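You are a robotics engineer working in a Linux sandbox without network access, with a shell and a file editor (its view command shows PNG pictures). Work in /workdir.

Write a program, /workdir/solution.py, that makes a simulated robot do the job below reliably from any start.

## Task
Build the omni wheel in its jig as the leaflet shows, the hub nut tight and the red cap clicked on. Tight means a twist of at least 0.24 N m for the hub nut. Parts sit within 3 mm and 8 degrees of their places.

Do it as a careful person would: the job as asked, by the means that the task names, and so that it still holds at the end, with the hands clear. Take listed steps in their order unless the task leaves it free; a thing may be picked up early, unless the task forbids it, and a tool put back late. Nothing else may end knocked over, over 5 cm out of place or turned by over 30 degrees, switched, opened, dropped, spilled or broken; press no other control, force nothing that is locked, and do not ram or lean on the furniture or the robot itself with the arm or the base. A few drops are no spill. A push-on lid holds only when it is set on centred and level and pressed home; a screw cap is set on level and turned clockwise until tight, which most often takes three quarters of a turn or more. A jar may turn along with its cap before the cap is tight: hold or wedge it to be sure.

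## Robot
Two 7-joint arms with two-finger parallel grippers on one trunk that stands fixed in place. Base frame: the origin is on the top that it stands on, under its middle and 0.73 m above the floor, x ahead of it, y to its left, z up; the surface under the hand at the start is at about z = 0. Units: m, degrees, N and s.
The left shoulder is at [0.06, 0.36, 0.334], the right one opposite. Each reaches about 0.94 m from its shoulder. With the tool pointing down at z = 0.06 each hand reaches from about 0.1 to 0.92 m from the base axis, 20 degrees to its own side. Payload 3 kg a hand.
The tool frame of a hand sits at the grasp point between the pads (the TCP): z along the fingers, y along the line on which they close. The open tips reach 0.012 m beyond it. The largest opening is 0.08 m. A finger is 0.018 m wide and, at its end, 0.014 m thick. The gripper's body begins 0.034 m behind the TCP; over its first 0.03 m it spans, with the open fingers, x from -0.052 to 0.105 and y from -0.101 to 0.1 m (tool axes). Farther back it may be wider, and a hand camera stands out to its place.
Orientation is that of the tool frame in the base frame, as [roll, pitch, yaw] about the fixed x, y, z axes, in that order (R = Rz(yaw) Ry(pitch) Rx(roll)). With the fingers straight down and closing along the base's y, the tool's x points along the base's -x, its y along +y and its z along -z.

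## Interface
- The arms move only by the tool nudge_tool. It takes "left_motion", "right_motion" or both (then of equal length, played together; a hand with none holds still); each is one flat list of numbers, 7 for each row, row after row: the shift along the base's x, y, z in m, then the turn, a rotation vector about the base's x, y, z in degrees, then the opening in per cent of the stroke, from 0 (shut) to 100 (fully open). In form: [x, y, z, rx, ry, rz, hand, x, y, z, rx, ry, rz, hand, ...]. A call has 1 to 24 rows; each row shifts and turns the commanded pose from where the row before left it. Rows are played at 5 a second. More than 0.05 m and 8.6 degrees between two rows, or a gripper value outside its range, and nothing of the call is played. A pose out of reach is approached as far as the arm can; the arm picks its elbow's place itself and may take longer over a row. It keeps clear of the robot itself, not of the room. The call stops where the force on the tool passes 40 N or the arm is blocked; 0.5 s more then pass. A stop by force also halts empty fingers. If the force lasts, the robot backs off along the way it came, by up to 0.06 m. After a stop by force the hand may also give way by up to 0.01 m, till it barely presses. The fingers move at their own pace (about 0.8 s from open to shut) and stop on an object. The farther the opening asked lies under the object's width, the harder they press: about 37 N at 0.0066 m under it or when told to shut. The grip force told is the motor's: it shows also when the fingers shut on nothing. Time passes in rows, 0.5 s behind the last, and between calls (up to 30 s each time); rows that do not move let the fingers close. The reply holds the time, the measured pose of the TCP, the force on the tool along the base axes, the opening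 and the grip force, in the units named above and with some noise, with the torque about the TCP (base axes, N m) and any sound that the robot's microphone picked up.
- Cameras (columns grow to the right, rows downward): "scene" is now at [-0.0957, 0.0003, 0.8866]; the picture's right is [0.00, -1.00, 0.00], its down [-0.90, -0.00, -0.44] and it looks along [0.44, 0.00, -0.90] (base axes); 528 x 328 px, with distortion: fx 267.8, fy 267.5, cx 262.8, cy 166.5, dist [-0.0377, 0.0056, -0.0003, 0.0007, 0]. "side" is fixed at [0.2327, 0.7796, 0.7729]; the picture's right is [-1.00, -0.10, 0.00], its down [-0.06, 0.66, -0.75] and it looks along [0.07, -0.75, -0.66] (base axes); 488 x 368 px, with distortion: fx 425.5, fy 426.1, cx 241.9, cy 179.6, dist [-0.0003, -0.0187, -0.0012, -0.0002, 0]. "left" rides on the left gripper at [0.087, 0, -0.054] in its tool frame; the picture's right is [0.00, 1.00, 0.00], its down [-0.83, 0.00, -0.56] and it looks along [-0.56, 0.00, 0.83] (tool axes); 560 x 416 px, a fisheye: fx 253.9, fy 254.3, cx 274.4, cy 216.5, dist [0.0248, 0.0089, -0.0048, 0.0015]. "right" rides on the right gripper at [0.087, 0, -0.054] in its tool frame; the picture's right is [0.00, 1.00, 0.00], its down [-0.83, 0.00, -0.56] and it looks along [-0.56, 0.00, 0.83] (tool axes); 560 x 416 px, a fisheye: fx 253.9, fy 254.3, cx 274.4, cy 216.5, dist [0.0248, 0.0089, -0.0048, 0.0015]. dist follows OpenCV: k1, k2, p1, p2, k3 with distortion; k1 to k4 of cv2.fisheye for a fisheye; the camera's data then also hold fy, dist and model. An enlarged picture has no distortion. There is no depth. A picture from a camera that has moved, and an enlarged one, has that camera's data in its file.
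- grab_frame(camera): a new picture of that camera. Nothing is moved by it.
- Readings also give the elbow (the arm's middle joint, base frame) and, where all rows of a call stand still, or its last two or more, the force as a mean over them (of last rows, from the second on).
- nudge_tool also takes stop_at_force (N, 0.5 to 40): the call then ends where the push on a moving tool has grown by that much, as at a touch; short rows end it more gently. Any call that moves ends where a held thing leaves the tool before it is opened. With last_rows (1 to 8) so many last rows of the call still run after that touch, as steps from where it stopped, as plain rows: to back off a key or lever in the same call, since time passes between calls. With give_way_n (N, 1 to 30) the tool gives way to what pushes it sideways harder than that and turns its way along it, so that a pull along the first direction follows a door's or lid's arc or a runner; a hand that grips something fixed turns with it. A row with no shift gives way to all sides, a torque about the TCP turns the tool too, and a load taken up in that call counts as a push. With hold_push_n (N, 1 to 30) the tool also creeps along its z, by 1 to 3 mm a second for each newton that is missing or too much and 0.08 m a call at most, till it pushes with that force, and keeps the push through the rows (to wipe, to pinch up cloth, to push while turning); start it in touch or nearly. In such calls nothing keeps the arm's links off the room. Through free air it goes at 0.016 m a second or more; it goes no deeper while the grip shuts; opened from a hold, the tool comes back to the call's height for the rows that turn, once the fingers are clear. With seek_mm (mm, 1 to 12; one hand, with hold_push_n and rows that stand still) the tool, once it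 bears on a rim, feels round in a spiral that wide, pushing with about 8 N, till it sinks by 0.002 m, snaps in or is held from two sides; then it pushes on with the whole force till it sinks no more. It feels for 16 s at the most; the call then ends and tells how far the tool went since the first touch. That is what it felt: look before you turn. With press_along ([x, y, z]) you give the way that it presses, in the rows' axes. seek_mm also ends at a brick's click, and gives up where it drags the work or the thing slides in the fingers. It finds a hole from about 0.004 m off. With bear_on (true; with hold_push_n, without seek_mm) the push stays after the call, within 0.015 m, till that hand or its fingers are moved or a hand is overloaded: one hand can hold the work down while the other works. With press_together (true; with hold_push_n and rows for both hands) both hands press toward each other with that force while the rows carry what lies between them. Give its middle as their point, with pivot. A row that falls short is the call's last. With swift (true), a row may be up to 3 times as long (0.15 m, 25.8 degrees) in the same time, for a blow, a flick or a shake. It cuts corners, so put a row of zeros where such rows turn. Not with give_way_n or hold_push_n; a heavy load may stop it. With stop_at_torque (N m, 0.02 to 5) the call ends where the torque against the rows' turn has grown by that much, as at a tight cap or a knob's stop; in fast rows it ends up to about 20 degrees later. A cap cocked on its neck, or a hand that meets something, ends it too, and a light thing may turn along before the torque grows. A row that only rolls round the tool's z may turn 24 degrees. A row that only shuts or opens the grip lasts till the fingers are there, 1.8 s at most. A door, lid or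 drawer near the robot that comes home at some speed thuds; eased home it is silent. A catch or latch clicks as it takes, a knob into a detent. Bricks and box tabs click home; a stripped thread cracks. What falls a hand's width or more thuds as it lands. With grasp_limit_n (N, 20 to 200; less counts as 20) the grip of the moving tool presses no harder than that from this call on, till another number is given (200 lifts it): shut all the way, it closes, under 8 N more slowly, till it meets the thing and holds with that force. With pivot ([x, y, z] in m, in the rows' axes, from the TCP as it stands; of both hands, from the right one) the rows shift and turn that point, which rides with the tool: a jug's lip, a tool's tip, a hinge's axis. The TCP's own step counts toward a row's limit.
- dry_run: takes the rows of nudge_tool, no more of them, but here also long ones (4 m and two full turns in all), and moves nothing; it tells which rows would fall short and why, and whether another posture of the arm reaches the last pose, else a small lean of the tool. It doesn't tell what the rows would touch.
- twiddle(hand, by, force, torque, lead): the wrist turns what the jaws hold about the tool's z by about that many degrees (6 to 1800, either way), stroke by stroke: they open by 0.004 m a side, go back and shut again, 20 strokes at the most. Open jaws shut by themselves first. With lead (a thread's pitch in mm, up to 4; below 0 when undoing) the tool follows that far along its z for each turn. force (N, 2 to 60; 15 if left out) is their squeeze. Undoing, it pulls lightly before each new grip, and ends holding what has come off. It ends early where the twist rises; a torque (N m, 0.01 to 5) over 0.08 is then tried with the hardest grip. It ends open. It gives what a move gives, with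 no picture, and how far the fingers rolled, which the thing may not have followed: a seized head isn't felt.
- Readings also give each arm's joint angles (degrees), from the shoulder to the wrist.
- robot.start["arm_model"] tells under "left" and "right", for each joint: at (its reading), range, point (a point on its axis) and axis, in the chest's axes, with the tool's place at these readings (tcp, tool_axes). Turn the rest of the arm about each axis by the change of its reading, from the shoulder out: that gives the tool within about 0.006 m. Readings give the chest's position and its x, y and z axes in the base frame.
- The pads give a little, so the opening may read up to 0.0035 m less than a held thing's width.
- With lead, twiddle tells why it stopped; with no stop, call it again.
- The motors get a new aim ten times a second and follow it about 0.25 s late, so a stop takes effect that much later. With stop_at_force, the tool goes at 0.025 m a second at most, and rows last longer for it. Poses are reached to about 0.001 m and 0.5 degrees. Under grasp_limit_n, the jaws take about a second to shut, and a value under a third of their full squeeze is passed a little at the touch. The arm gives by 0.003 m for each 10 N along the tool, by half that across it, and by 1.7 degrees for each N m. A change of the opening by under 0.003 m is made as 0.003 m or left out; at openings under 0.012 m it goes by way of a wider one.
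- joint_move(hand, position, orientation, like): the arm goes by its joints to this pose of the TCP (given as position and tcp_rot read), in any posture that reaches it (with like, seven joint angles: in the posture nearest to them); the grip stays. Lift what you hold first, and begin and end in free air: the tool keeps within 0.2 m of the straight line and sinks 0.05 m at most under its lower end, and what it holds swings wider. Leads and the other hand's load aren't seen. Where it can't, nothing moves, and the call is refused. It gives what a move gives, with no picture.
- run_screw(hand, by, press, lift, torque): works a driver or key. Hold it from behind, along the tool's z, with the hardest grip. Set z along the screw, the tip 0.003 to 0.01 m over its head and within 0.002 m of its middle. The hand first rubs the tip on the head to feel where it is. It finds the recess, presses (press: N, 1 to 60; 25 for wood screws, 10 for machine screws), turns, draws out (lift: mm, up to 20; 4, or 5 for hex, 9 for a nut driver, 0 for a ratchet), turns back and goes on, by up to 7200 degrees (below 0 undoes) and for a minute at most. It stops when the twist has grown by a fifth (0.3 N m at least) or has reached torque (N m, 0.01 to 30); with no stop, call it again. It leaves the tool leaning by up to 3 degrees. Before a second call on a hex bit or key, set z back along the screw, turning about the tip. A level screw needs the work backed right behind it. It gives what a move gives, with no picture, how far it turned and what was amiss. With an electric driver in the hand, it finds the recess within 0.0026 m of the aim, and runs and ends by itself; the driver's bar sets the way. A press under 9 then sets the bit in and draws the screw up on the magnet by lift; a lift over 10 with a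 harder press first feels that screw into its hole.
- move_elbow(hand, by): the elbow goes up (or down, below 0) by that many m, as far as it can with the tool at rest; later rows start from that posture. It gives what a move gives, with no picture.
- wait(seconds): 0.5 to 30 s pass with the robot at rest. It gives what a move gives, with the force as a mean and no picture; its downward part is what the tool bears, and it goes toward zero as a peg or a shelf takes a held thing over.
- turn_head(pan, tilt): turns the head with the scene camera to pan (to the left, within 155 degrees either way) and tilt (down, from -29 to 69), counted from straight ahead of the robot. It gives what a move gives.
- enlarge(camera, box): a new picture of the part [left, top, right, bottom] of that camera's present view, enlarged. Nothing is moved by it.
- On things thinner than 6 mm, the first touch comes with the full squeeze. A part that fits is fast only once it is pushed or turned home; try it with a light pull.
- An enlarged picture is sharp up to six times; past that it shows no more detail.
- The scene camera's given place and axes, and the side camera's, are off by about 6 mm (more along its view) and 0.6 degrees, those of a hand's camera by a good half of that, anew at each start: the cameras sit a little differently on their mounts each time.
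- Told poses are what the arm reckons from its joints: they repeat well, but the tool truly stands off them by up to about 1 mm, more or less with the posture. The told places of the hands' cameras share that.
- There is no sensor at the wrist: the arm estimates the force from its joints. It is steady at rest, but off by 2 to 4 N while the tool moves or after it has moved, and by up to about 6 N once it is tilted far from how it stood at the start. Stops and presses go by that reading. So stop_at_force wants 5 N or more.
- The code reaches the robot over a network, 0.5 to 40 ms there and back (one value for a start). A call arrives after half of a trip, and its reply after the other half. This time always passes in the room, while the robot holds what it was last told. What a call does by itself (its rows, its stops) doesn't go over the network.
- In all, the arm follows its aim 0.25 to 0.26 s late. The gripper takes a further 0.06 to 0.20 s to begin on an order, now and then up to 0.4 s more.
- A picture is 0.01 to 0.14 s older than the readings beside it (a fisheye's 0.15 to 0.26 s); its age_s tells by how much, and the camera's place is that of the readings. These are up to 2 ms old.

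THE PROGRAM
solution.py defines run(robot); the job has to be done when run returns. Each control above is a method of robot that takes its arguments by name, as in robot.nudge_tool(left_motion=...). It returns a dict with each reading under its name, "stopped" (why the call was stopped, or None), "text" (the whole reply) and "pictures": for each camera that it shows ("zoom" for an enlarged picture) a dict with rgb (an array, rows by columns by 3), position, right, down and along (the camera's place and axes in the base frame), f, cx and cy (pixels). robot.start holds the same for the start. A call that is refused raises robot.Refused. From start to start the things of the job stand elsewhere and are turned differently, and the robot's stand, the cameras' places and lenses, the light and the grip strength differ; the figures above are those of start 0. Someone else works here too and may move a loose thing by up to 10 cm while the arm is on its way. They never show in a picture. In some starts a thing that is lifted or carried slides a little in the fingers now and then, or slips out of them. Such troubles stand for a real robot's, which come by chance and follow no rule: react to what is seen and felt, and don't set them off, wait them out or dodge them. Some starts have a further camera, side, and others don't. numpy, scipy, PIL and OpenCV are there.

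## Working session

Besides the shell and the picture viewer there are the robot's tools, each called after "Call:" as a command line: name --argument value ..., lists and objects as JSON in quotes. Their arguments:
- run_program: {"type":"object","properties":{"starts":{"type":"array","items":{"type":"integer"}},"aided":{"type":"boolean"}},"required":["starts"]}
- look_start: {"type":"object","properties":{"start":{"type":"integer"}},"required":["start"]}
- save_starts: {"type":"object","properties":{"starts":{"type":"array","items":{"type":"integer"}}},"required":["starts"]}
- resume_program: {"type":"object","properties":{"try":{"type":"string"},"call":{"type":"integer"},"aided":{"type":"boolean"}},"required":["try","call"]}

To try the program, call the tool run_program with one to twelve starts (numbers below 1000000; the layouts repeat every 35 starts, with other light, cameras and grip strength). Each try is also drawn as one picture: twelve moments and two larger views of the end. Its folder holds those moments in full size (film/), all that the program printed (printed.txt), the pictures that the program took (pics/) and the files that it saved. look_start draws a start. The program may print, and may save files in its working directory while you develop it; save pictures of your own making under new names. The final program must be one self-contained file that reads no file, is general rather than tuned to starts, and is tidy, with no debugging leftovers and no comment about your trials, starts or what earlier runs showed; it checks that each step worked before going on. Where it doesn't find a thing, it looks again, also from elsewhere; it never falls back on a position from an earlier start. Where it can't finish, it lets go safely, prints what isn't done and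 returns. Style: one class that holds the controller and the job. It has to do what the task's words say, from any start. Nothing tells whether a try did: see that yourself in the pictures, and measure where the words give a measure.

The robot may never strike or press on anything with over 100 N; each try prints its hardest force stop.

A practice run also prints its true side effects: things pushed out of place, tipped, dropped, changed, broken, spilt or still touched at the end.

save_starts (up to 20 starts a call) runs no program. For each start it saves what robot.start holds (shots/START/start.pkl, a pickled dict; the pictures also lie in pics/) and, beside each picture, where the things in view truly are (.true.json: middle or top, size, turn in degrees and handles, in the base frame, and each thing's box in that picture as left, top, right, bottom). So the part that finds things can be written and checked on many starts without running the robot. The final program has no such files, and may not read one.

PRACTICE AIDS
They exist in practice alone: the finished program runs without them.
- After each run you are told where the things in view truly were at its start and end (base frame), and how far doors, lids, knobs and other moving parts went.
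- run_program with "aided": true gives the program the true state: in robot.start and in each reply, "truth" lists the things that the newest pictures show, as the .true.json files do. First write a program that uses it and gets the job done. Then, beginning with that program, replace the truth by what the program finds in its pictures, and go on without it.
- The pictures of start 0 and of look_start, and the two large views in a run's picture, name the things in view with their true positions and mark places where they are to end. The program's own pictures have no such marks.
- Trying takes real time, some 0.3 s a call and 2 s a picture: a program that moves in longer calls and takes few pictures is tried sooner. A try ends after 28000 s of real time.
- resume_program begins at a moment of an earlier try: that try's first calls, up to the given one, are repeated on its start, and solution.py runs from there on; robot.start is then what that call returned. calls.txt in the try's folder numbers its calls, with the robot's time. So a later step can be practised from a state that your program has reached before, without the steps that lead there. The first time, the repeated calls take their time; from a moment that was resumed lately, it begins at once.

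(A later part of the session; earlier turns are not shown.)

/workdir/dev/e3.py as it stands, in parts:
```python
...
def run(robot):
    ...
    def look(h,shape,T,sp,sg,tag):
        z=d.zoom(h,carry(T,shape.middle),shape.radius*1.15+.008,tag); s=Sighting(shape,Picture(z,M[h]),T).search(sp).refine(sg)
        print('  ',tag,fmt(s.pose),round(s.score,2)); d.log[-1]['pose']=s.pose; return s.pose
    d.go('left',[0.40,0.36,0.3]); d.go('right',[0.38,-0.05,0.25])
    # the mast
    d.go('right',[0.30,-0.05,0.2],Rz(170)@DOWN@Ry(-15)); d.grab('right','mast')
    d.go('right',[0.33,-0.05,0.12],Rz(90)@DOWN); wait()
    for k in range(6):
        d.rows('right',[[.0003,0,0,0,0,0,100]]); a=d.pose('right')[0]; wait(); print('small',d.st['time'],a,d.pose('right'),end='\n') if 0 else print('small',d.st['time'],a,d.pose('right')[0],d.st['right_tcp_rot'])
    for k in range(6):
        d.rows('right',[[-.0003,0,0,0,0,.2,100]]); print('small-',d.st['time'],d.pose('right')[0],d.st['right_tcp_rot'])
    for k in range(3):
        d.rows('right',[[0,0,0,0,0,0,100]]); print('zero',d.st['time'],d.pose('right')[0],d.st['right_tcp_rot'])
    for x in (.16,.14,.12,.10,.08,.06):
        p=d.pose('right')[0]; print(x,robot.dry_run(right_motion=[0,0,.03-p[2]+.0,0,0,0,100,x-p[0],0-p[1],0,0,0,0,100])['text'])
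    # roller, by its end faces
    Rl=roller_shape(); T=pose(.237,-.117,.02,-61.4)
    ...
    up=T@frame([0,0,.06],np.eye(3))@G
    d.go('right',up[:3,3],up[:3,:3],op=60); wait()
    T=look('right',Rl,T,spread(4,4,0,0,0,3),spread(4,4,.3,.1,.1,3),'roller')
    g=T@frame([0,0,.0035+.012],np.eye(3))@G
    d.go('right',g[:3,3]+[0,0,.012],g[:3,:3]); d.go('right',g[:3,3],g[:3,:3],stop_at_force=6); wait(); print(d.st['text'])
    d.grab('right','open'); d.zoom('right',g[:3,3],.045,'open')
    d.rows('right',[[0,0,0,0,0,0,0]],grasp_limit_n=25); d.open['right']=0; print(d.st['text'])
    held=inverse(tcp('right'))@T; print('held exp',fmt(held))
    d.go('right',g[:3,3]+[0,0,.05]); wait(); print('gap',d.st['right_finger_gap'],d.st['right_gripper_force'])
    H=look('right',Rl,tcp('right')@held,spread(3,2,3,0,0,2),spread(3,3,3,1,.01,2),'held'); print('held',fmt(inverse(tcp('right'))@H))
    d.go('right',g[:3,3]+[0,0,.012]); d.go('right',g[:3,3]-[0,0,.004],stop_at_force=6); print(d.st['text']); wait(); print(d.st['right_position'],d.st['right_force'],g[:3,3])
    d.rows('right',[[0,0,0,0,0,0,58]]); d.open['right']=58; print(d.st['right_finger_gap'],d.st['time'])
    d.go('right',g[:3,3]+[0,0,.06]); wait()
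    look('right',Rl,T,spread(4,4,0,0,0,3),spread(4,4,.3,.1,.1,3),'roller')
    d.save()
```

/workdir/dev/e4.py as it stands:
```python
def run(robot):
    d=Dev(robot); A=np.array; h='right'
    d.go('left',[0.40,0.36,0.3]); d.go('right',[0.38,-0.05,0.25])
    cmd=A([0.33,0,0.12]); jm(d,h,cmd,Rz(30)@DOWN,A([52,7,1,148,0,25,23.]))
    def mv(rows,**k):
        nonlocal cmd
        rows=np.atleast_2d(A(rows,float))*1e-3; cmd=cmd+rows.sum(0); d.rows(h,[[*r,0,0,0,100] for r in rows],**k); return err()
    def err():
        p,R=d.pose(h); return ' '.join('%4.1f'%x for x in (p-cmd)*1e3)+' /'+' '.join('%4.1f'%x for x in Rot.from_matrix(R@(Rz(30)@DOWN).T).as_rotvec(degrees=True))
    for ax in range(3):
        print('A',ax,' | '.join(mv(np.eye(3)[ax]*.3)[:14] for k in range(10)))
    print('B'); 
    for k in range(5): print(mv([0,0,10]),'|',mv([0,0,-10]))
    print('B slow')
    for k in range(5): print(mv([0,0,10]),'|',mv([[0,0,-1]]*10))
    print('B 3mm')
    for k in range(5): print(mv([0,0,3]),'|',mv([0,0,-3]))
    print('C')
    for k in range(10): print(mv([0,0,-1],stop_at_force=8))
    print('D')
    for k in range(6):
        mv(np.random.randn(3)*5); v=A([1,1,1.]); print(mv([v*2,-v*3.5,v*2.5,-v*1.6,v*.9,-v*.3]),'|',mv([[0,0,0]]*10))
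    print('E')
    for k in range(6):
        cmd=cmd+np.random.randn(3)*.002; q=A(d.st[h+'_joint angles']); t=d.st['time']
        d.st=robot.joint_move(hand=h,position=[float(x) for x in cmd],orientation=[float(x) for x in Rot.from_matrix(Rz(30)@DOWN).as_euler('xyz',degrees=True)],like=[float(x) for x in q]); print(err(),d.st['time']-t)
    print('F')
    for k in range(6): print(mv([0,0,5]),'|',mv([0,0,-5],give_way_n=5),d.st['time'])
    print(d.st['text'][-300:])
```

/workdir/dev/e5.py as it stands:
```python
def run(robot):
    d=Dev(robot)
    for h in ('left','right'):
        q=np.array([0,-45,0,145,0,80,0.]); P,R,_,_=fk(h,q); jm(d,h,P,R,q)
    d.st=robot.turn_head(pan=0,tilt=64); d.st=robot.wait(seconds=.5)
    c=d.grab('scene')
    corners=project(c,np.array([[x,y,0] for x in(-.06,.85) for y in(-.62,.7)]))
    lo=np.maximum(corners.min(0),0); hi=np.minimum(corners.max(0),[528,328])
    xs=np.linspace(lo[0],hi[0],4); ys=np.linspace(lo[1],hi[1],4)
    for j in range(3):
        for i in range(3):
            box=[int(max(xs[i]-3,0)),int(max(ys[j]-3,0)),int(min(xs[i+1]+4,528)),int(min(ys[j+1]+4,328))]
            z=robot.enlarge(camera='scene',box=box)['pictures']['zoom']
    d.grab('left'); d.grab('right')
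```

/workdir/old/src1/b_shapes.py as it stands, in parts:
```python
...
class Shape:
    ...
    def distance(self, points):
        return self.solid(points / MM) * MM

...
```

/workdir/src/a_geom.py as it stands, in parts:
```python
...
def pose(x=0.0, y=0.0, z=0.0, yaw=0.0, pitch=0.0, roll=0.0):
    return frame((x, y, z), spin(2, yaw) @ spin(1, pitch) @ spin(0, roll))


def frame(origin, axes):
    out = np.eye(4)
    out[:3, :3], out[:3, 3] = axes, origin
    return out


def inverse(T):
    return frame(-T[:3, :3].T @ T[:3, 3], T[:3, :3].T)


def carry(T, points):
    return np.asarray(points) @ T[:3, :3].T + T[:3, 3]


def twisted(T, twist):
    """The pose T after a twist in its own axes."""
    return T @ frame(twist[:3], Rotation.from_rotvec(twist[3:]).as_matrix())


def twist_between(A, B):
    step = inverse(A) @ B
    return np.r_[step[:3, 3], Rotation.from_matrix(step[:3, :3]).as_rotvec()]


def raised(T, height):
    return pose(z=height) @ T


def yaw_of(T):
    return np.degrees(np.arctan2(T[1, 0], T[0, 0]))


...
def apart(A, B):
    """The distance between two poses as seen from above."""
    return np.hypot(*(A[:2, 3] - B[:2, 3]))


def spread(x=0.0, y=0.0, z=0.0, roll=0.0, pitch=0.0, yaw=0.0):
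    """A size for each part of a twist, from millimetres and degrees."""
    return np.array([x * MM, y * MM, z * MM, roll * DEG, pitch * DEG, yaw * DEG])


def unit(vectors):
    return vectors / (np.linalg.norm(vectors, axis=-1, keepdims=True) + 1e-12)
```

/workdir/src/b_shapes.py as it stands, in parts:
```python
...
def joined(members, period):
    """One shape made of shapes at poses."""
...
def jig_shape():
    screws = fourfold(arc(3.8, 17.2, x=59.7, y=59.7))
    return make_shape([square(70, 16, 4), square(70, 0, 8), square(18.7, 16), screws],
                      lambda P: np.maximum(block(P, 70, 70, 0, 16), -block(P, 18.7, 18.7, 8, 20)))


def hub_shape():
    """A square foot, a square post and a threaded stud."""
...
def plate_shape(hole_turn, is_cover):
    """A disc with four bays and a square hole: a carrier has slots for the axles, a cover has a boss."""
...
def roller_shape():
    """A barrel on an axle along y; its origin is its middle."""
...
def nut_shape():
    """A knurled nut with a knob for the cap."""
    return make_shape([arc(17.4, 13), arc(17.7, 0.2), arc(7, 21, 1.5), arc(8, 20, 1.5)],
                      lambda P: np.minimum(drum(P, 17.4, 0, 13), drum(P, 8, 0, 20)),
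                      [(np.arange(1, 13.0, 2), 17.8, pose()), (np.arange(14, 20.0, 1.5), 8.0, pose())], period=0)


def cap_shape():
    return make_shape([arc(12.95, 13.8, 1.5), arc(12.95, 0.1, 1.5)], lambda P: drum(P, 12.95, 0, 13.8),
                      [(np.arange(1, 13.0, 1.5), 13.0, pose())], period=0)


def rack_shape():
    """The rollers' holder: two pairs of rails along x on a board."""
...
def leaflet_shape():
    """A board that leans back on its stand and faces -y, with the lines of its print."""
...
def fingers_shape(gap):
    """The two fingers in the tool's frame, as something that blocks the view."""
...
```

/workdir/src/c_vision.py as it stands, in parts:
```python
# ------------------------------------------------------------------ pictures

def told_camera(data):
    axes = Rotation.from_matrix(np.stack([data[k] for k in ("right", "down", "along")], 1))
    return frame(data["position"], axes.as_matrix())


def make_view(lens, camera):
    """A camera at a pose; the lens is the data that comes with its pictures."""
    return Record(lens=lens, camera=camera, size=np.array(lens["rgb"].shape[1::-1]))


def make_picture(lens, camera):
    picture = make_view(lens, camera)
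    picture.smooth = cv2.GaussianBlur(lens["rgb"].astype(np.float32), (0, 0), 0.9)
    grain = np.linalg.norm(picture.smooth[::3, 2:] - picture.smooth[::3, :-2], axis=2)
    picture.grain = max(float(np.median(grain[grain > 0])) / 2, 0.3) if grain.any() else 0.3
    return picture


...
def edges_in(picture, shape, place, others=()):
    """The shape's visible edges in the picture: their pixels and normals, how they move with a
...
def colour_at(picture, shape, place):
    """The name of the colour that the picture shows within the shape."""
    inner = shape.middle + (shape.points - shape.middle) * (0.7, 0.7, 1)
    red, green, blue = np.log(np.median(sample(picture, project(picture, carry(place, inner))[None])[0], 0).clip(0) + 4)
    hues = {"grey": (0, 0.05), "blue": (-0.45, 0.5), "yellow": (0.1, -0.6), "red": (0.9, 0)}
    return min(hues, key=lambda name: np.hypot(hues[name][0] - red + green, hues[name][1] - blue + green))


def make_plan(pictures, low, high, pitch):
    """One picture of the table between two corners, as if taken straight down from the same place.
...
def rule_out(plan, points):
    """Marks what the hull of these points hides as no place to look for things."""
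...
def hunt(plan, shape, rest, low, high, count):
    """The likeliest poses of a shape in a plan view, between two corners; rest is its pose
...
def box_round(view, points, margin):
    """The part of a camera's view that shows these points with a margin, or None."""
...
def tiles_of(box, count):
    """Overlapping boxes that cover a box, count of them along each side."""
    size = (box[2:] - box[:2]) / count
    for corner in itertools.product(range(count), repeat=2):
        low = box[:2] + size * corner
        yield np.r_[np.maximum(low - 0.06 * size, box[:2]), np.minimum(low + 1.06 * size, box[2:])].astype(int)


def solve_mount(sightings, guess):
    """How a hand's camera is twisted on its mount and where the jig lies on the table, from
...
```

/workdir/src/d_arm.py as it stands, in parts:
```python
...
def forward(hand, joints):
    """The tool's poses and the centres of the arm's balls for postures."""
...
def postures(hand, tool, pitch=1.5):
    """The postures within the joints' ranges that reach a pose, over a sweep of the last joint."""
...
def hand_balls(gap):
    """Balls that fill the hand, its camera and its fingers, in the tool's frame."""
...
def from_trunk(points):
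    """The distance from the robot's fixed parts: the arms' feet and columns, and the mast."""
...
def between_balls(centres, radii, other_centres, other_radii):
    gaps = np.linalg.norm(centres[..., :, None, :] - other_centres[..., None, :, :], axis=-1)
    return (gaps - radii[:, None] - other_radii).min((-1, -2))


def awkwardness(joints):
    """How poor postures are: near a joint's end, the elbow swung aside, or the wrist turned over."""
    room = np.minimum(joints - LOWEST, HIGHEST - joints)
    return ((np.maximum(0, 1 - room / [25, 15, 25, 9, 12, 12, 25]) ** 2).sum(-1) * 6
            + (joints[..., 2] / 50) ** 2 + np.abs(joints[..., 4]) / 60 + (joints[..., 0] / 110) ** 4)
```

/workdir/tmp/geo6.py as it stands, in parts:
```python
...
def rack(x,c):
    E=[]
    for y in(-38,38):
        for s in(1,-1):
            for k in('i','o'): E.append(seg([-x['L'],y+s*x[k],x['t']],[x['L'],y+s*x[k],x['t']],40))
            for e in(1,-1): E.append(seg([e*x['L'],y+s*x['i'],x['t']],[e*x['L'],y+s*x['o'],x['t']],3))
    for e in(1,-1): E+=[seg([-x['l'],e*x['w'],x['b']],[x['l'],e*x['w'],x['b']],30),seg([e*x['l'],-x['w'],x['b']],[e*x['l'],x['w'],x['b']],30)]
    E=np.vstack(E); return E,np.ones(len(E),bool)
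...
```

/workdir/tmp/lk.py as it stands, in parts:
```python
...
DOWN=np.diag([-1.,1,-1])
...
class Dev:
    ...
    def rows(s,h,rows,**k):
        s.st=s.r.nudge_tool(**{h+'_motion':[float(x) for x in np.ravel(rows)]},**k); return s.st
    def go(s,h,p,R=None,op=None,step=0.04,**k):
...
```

```bash
cd /workdir && cat > src/e_parts.py <<'EOF'
# ------------------------------------------------------------------ the parts and how to hold them

HANDS = ("left", "right")
STROKE = 80 * MM
HOVER = 60 * MM
RACK_SLOTS = [pose(x * MM, y * MM, 20 * MM) for y in (-38, 38) for x in (-78, -26, 26, 78)]
TABLE_LOW, TABLE_HIGH = np.array([-0.06, -0.62]), np.array([0.85, 0.7])


def make_grip(tips, width, opening, turn=0, lean=0, out=0):
    """A way to hold a part, with the fingertips at a height on it: the tool's pose in the
    part's frame, and the fingers' gap on the part and round it."""
    height = tips + 12 * np.cos(lean * DEG) + 9 * abs(np.sin(lean * DEG))
    return Record(pose=pose(yaw=turn) @ pose(out * MM, 0, height * MM) @ DOWN @ pose(pitch=lean),
                  width=width * MM, opening=opening * MM)


def make_thing(name, shape, colour=None, least=0.55, **more):
    """Something on the table; least is the score that it takes to believe a sighting of it."""
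    return Record(name=name, shape=shape, colour=colour, least=least, pose=None, decoys=[], **more)


def make_part(name, shape, colour, grip, movers, hover, entry, let_go=0):
    """A part of the wheel. The grip is the one to fit it with; the movers only fetch it from a tight
    corner. Over its seat it is checked at the height hover, may first touch at entry, and is freed at let_go."""
    return make_thing(name, shape, colour, grip=grip, movers=movers, slot=None, fitted=False,
                      hover=hover * MM, entry=entry * MM, let_go=let_go * MM)


def make_plate(colour, is_cover, height):
    """A carrier or a cover whose seat is at this height on the hub. The palm has to stay over the stud."""
    tips, width, opening = (11.5, 32, 52) if is_cover else (9.5, 58, 74)
    return make_part(f"{colour} {'cover' if is_cover else 'carrier'}", plate_shape(45 * (colour == "yellow"), is_cover),
                     colour, make_grip(tips, width, opening),
                     [make_grip(2, 41, 60, turn=45, lean=lean, out=48.8) for lean in (0, -20, 20)],
                     hover=137 - height, entry=80 - height, let_go=max(0, 49.5 - tips - height))


def make_steps(jig):
    """The leaflet's steps in order: the parts that may serve, the thing that takes them, and their seat on it."""
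    hub = make_part("hub", hub_shape(), None, make_grip(56, 16, 50),
                    [make_grip(48, 16, 40, lean=lean) for lean in (-45, -30, -15, 15, 30, 45)], hover=35, entry=8)
    steps, rollers = [Record(parts=[hub], base=jig, seat=pose(z=8 * MM))], []
    for slot in RACK_SLOTS:
        rollers.append(make_part("roller", roller_shape(), None, make_grip(3.5, 38.6, 48),
                                 [make_grip(-6, 24, 36, turn=90, lean=lean) for lean in (0, -15, -30)], 0, 12))
        rollers[-1].slot, rollers[-1].hover = slot, 75 * MM
    for colour, turn, floor in (("blue", 0, 8), ("yellow", 45, 44)):
        carrier, cover = make_plate(colour, False, floor), make_plate(colour, True, floor + 15.5)
        steps.append(Record(parts=[carrier], base=hub, seat=pose(z=floor * MM, yaw=turn)))
        steps += [Record(parts=rollers, base=carrier, seat=pose(yaw=90 * k) @ pose(42 * MM, 0, 12.5 * MM))
                  for k in range(4)]
        steps.append(Record(parts=[cover], base=hub, seat=pose(z=(floor + 15.5) * MM, yaw=turn)))
    nut = make_part("nut", nut_shape(), None, make_grip(2, 35, 56),
                    [make_grip(2, 35, 52, lean=lean) for lean in (-30, 30)], hover=50, entry=12)
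    cap = make_part("cap", cap_shape(), "red", make_grip(3, 26, 46),
                    [make_grip(2, 26, 44, lean=lean) for lean in (-30, 30)], hover=40, entry=8)
    return steps + [Record(parts=[nut], base=hub, seat=pose(z=80 * MM)),
                    Record(parts=[cap], base=nut, seat=pose(z=13 * MM))]


def likenesses(shape, place):
    """The poses in which a shape fills the same room."""
    return [place @ pose(yaw=yaw) for yaw in range(0, 360, shape.period or 30)]


def nearest_likeness(shape, place, other):
    if not shape.period:
        return place @ pose(yaw=yaw_of(inverse(place) @ other))
    return min(likenesses(shape, place), key=lambda T: np.linalg.norm(twist_between(T, other)[3:]))


def hull_of(thing):
    return carry(thing.pose, thing.shape.points)
EOF
cat > src/f_job.py <<'EOF'
# ------------------------------------------------------------------ the job

class WheelBuilder:
    """Finds the parts and puts them together in the jig, each with the hand that reaches it best.
    A step that fails raises RuntimeError."""

    def __init__(self, robot):
        self.robot, self.state, self.settled = robot, robot.start, True
        self.random = np.random.default_rng(0)
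        self.arms = {}
        for hand in HANDS:
            lens = robot.start["pictures"][hand]
            self.arms[hand] = Record(lens=lens, mount=inverse(self.tool(hand)) @ told_camera(lens), twist=np.zeros(6),
                                     aim=self.tool(hand), opening=STROKE, load=None)
        self.leaflet = make_thing("leaflet", leaflet_shape(), least=0.45)
        self.jig = make_thing("jig", jig_shape())
        self.rack = make_thing("rack", rack_shape(), least=0.5)
        self.steps = make_steps(self.jig)
        self.parts = list({id(part): part for step in self.steps for part in step.parts}.values())
        self.scene_error = pose()

    def log(self, *words):  #DBG
        def show(w):  #DBG
            if isinstance(w, np.ndarray) and w.shape == (4, 4):  #DBG
                e = Rotation.from_matrix(w[:3, :3]).as_euler("xyz", degrees=True)  #DBG
                return "(%.1f %.1f %.1f | %.1f %.1f %.1f)" % (*(w[:3, 3] / MM), *e)  #DBG
            if isinstance(w, np.ndarray):  #DBG
                return "[" + " ".join("%.3g" % x for x in w.ravel()) + "]"  #DBG
            return "%.3g" % w if isinstance(w, (float, np.floating)) else str(w)  #DBG
        with open("log.txt", "a") as f:  #DBG
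            print("%6.1f" % self.state["time"], *map(show, words), file=f)  #DBG

    # -------------------------------------------------------------- readings and moves

    def tool(self, hand):
        axes = Rotation.from_euler("xyz", self.state[hand + "_tcp_rot"], degrees=True)
        return frame(self.state[hand + "_position"], axes.as_matrix())

    def joints(self, hand):
        return np.array(self.state[hand + "_joint angles"])

    def gap(self, hand):
        return self.state[hand + "_finger_gap"]

    def act(self, control, **arguments):
        self.state, self.settled = getattr(self.robot, control)(**arguments), False
        if self.state["stopped"]:  #DBG
            self.log("     stopped:", str(self.state["stopped"])[:150])  #DBG
        return not self.state["stopped"]

    def settle(self):
        if not self.settled:
            self.act("wait", seconds=0.5)
            self.settled = True

    def rows_to(self, hand, goal, pitch):
        arm = self.arms[hand]
        shift = goal[:3, 3] - arm.aim[:3, 3]
        turn = Rotation.from_matrix(goal[:3, :3] @ arm.aim[:3, :3].T).as_rotvec(degrees=True)
        count = int(max(np.linalg.norm(shift) / pitch, np.linalg.norm(turn) / 6)) + 1
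        return np.tile(np.r_[shift / count, turn / count, 100 * arm.opening / STROKE], (count, 1))

    def glide(self, hand, goal, pitch=0.02, **options):
        """Moves the tool along a straight line; tells whether it got to the end."""
        arm, rows = self.arms[hand], self.rows_to(hand, goal, pitch)
        done = all(self.act("nudge_tool", **{hand + "_motion": rows[k:k + 24].ravel().tolist()}, **options)
                   for k in range(0, len(rows), 24))
        here, way = self.tool(hand), unit(goal[:3, 3] - arm.aim[:3, 3])
        arm.aim = goal if done else frame(goal[:3, 3] + way * (way @ (here[:3, 3] - goal[:3, 3])), goal[:3, :3])
        if (np.abs(twist_between(arm.aim, here)) > spread(3, 3, 4, 3, 3, 3)).any():
            self.log("     off aim", arm.aim, here, self.state["text"][-200:])  #DBG
            arm.aim, done = here, False
        return done

    def set_fingers(self, hand, opening):
        self.arms[hand].opening = opening
        self.glide(hand, self.arms[hand].aim)

    def swing(self, hand, joints):
        """Moves the joints straight to a posture, in pieces."""
        start = self.joints(hand)
        count = int(np.abs((joints - start) / [40, 30, 40, 30, 50, 50, 90]).max()) + 1
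        for posture in np.linspace(start, joints, count + 1)[1:]:
            tool = forward(hand, posture)[0]
            try:
                done = self.act("joint_move", hand=hand, position=tool[:3, 3].tolist(), like=posture.tolist(),
                                orientation=Rotation.from_matrix(tool[:3, :3]).as_euler("xyz", degrees=True).tolist())
            except self.robot.Refused as refusal:
                self.log("     refused", hand, start, posture, refusal)  #DBG
                return False
            self.arms[hand].aim = tool if done else self.tool(hand)
            if not done:
                return False
        if np.abs(self.joints(hand) - joints).max() > 10:  #DBG
            self.log("     other posture", hand, joints, self.joints(hand))  #DBG
        return True

    def travel(self, hand, joints):
        """Takes an arm to a posture by a clear way, with the other one parked."""
        for other in HANDS:
            if other != hand and not self.is_parked(other):
                self.follow_route(other, PARKED)
        self.follow_route(hand, joints)

    def follow_route(self, hand, joints):
        for attempt in range(4):
            if all(self.swing(hand, posture) for posture in self.route(hand, joints, detour=attempt)):
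                return
            self.check_load(hand)
        raise RuntimeError(f"the {hand} arm found no way")

    def is_parked(self, hand):
        return np.abs(self.joints(hand) - PARKED).max() < 8

    def park(self):
        for hand in HANDS:
            if not self.is_parked(hand):
                self.follow_route(hand, PARKED)

    # -------------------------------------------------------------- keeping clear

    def things(self):
        return [thing for thing in [self.leaflet, self.jig, self.rack] + self.parts if thing.pose is not None]

    def clearance(self, hand, joints, gap, load=None, near=None):
        """For each posture, the room that the arm has from the robot and from all else. When it
        works near some things, the fingers and the load may touch these and the table."""
        tool, centres = forward(hand, joints)
        balls = hand_balls(gap)
        if load is not None:
            balls = np.vstack([balls, np.c_[carry(load.pose, load.part.shape.points[::9]), 0 * load.part.shape.points[::9, 0]]])
        points, radii = balls[:, :3] @ np.swapaxes(tool[:, :3, :3], 1, 2) + tool[:, None, :3, 3], balls[:, 3]
        own = [between_balls(points, radii, centres[:, UPPER], RADII[UPPER])]
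        points, radii = np.concatenate([centres[:, OUTER], points], 1), np.r_[RADII[OUTER], radii]
        working = np.arange(len(radii)) >= len(RADII[OUTER]) + BODY_BALLS
        own.append((from_trunk(points) - radii)[:, FAR.start - OUTER.start:].min(1))
        other = HANDS[hand == "left"]
        other_tool, other_centres = forward(other, PARKED if near is not None else self.joints(other))
        own.append(between_balls(points, radii, np.vstack([other_centres, carry(other_tool, [[0, 0, -0.06]])]),
                                 np.r_[RADII, 0.11]) - 0.02)

        def least(distances, may_touch):
            return np.where(working & may_touch, 1.0, distances - radii).min(1)

        room = [least(points[..., 2] - (0.02 if near is None else 0), near is not None)]
        for thing in self.things():
            local = carry(inverse(thing.pose), points)
            if thing is self.leaflet:
                room.append(least(np.minimum(thing.shape.distance(local) - 0.015, 0.26 - local[..., 1]), False))
            elif (np.linalg.norm(local, axis=-1) - radii).min() < thing.shape.radius + 0.08:
                room.append(least(thing.shape.distance(local), any(thing is spared for spared in near or ())))
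        return np.stack([np.min(own, 0), np.min(room, 0)], 1)

    def route(self, hand, end, detour=0):
        """The shortest clear way to a posture over a few others; a detour passes higher up."""
        start, load = self.joints(hand), self.arms[hand].load
        gap = self.gap(hand)
        nodes = [start, end, PARKED]
        for posture in (start, end, (start + end) / 2):
            tool = forward(hand, posture)[0]
            for height in (0.11, 0.16, 0.22, 0.3, 0.4):
                if height > tool[2, 3] + 0.02:
                    choice = postures(hand, raised(tool, height - tool[2, 3]))
                    if len(choice):
                        posture = choice[np.abs(choice - posture).sum(1).argmin()]
                        nodes.append(posture)
        mixes = self.random.dirichlet([0.7] * 3, 25) @ nodes[:3] + self.random.normal(0, 15, (25, 7))
        nodes = np.vstack([nodes, np.clip(mixes, LOWEST + 5, HIGHEST - 5)])
        clear = self.clearance(hand, nodes, gap, load)
        usable = (clear > (-4 * MM, 15 * MM)).all(1) | (np.arange(len(nodes)) < 3)
        nodes, clear = nodes[usable], clear[usable]
        lengths = np.linalg.norm((nodes[:, None] - nodes) * [1, 1, 1, 1, 0.6, 0.6, 0.3], axis=2) + 10
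        if detour:
            lengths *= self.random.uniform(1, 1 + detour, lengths.shape)
            lengths[0, 1] = 0
        checked = set()
        while True:
            before, path = dijkstra(lengths, indices=0, return_predecessors=True)[1], [1]
            while path[0] > 0:
                path.insert(0, before[path[0]])
            if path[0] < 0:
                raise RuntimeError(f"the {hand} arm has no clear way")
            legs = [leg for leg in zip(path, path[1:]) if leg not in checked]
            if not legs:
                if len(path) > 2:  #DBG
                    self.log("     via", hand, *[nodes[k].round() for k in path[1:-1]])  #DBG
                return nodes[path[1:]]
            a, b = legs[0]
            checked.add((a, b))
            along = np.linspace(nodes[a], nodes[b], int(lengths[a, b] / 2) + 2)
            need = np.minimum((5 * MM, 25 * MM), np.minimum(clear[a], clear[b]) - 2 * MM)
            if (self.clearance(hand, along, gap, load) < need).any():
                lengths[a, b] = lengths[b, a] = 0

    def reach(self, hand, tool, lift, gap, near, load=None):
        """The best posture from which a hand can go straight down by lift to a pose, with its cost."""
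        ends = []
        for place in (tool, raised(tool, lift)):
            choice = postures(hand, place, 3.0)
            choice = choice[awkwardness(choice) < 9]
            if not len(choice):
                return None
            clear = self.clearance(hand, choice, gap, load, near)
            cost = awkwardness(choice) + 3 * (np.maximum(0, 1 - clear / (15 * MM)) ** 2).sum(1)
            ends.append((choice, np.where((clear > (-4 * MM, 0)).all(1), cost, np.inf)))
        (low, low_cost), (high, high_cost) = ends
        change = np.abs(low[:, None] - high).max(2)
        cost = (low_cost[:, None] + high_cost) / 2 + (change / 35) ** 3 + np.abs(high - self.joints(hand)).sum(1) / 500
        best = np.unravel_index(cost.argmin(), cost.shape)
        return Record(hand=hand, tool=tool, joints=high[best[1]], cost=cost[best]) if cost[best] < 20 else None

    def ways_to(self, hand, part, place, grip, lift, near, load=None):
        """How a hand can get to a part's grip at a place, the best way first."""
        ways = [self.reach(hand, likeness @ grip.pose, lift, grip.opening, near, load)
                for likeness in likenesses(part.shape, place)]
        return sorted(filter(None, ways), key=lambda way: way.cost)

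    # -------------------------------------------------------------- looking

    def view(self, hand):
        arm = self.arms[hand]
        return make_view(arm.lens, twisted(self.tool(hand) @ arm.mount, arm.twist))

    def enlarge(self, camera, box):
        self.settle()
        data = self.robot.enlarge(camera=camera, box=box.tolist())["pictures"]["zoom"]
        if camera == "scene":
            return make_picture(data, self.scene_error @ told_camera(data))
        picture = make_picture(data, twisted(told_camera(data), self.arms[camera].twist))
        picture.tool = told_camera(data) @ inverse(self.arms[camera].mount)
        return picture

    def close_up(self, hand, points, margin):
        box = box_round(self.view(hand), points, margin)
        if box is None:
            raise RuntimeError("the hand's camera does not face its work")
        return self.enlarge(hand, box)

    def blockers(self, hand, *seen):
        """What may stand between a hand's camera and the things that it is to see."""
        tool, load = self.tool(hand), self.arms[hand].load
        others = [(thing.shape, thing.pose) for thing in self.things()
                  if apart(thing.pose, tool) < 0.13 and not any(thing is it for it in seen)]
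        if load is not None and not any(load.part is it for it in seen):
            others.append((load.part.shape, tool @ load.pose))
        return others + [(fingers_shape(self.gap(hand)), tool)]

    def measure(self, hand, thing, prior, span, sigma, margin=None):
        """Fits a thing in a close-up of the place where it should be."""
        margin = 4 * MM + span[:3].max() if margin is None else margin
        picture = self.close_up(hand, carry(prior, thing.shape.points), margin)
        seen = fit(picture, thing.shape, prior, span, sigma, self.blockers(hand, thing))
        seen.picture = picture
        self.log("   see", thing.name, seen.pose, "off", twist_between(prior, seen.pose) / spread(*[1] * 6), "score", seen.score, "cover", seen.cover)  #DBG
        self.sketch(picture, thing.shape, seen.pose, self.blockers(hand, thing), thing.name, prior)  #DBG
        return seen

    def sketch(self, picture, shape, place, others, name, prior):  #DBG
        import pickle  #DBG
        self.count = getattr(self, "count", 0) + 1  #DBG
        im = np.clip(picture.lens["rgb"][:, :, ::-1] * (130 / max(np.median(picture.lens["rgb"]), 60)), 0, 255).astype(np.uint8).copy()  #DBG
        for p in edges_in(picture, shape, place, others)[0][::2]:  #DBG
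            cv2.circle(im, tuple(np.rint(p * 8).astype(int).tolist()), 8, (0, 255, 0), -1, cv2.LINE_AA, 3)  #DBG
        cv2.imwrite("v%03d_%d_%s.jpg" % (self.count, self.state["time"], name.replace(" ", "_")), im)  #DBG

    def plan_view(self, camera, view, low, high, tiles, pitch):
        """A plan of the table between two corners, from enlarged tiles of a camera's view."""
        x, y = np.meshgrid(*np.linspace(low, high, 25).T)
        box = box_round(view, np.stack([x.ravel(), y.ravel(), 0 * x.ravel()], 1), 0.01)
        pictures = [self.enlarge(camera, tile) for tile in tiles_of(box, tiles)]
        plan = make_plan(pictures, low - 0.05, high + (0.25, 0.1), pitch)
        for hand in HANDS:
            tool, centres = forward(hand, self.joints(hand))
            base = np.array([(0.02, -0.36, 0.03), (0.06, -0.36, 0.1), (0.06, -0.36, 0.2)]) * MIRROR[hand]
            for centre in np.vstack([centres, base]) if hand != camera else base:
                rule_out(plan, centre + 0.055 * np.vstack([np.eye(3), -np.eye(3)]))
        rule_out(plan, np.array([(x, y, z) for x in (-0.1, 0.06) for y in (-0.03, 0.03) for z in (0, 0.12)]))
        return plan

    def identify(self, plan, wanted, low, high):
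        """Looks for things in a plan view, the plainest first, so that none is taken for another."""
        for thing in self.things():
            if not any(thing is it for it in wanted):
                rule_out(plan, hull_of(thing))
        found = []
        for thing in wanted:
            shape = self.loaded_rack() if thing is self.rack else thing.shape
            for seen in hunt(plan, shape, pose(), low, high, 5):
                self.log("      hit", thing.name, seen.pose, seen.score, colour_at(plan, shape, seen.pose))  #DBG
                if (seen.score > thing.least and all(apart(seen.pose, decoy) > 0.02 for decoy in thing.decoys)
                        and (thing.colour or "grey") == colour_at(plan, shape, seen.pose) or thing is self.rack or thing is self.leaflet) and seen.score > thing.least:
                    self.put(thing, seen.pose)
                    rule_out(plan, hull_of(thing))
                    found.append(thing)
                    break
        return found

    def loaded_rack(self):
        return joined([(self.rack.shape, pose())] + [(part.shape, part.slot) for part in self.parts if part.slot is not None], 180)

    def put(self, thing, place):
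        """Notes where a thing is; the rollers in the rack go with it."""
        if thing is self.rack and thing.pose is not None:
            place = nearest_likeness(thing.shape, place, thing.pose)
        thing.pose = place
        if thing is self.rack:
            for part in self.parts:
                if part.slot is not None:
                    part.pose = place @ part.slot

    def loose_things(self):
        """What lies on the table, in the order in which it is best told apart."""
        order = ("cover", "carrier", "cap", "hub", "nut")
        parts = [part for kind in order for part in self.parts if part.name.endswith(kind) and not part.fitted]
        return [self.rack] + parts

    def survey(self, wanted):
        """Looks over the whole table with the head's camera."""
        self.park()
        self.act("turn_head", pan=0, tilt=64)
        self.settle()
        data = self.robot.grab_frame(camera="scene")["pictures"]["scene"]
        view = make_view(data, self.scene_error @ told_camera(data))
        plan = self.plan_view("scene", view, TABLE_LOW, TABLE_HIGH, 3, 1.25 * MM)
        return self.identify(plan, wanted, TABLE_LOW, TABLE_HIGH)

    def look_round(self, wanted):
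        """Looks with the hands' cameras where the arms' columns hide the table from the head."""
        for hand, (x, y, yaw) in itertools.product(HANDS, ((0.36, -0.52, 180),)):
            if not wanted:
                break
            side = MIRROR[hand][1]
            way = self.reach(hand, pose(x, y * side, 0.3, yaw * side) @ DOWN, 0, STROKE, ())
            if way:
                self.travel(hand, way.joints)
                middle = np.array([x - 0.15, y * side])
                low, high = middle - (0.3, 0.22), middle + (0.3, 0.22)
                found = self.identify(self.plan_view(hand, self.view(hand), low, high, 2, MM), wanted, low, high)
                wanted = [thing for thing in wanted if not any(thing is it for it in found)]
        return wanted

    def calibrate(self, hand):
        """Finds how the hand's camera sits on its mount, by looking at the jig from all sides."""
        arm, sightings = self.arms[hand], []
        ways = [self.reach(hand, self.jig.pose @ pose(yaw=yaw) @ pose(0, 0, 0.14) @ DOWN, 0, STROKE, ())
                for yaw in range(0, 360, 45)]
        ways = sorted((way for way in ways if way and way.cost < 6), key=lambda way: way.joints[6])
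        guess = self.jig.pose
        for k in np.unique(np.linspace(0, len(ways) - 1, 4).round().astype(int)) if ways else ():
            self.travel(hand, ways[k].joints)
            first = 25 if not sightings else 12
            seen = self.measure(hand, self.jig, guess, spread(first, first, 0, 0, 0, 3), spread(20, 20, 5, 1, 1, 3), 0.02)
            seen = fit(seen.picture, self.jig.shape, seen.pose, spread(2, 2, 4, 0, 0, 0), spread(5, 5, 5, 1, 1, 1), self.blockers(hand, self.jig))
            if seen.score > 0.4:
                sightings.append((seen.picture.camera if 0 else self.view_told(hand), inverse(self.view(hand).camera) @ seen.pose, seen.information))
                guess = seen.pose
        if len(sightings) < 2:
            raise RuntimeError("the jig was not seen from near by")
        arm.twist, arm.jig = solve_mount(sightings, guess)
        self.log("calibrated", hand, arm.twist / spread(*[1] * 6), arm.jig)  #DBG
EOF
```

```text
(no output)
```

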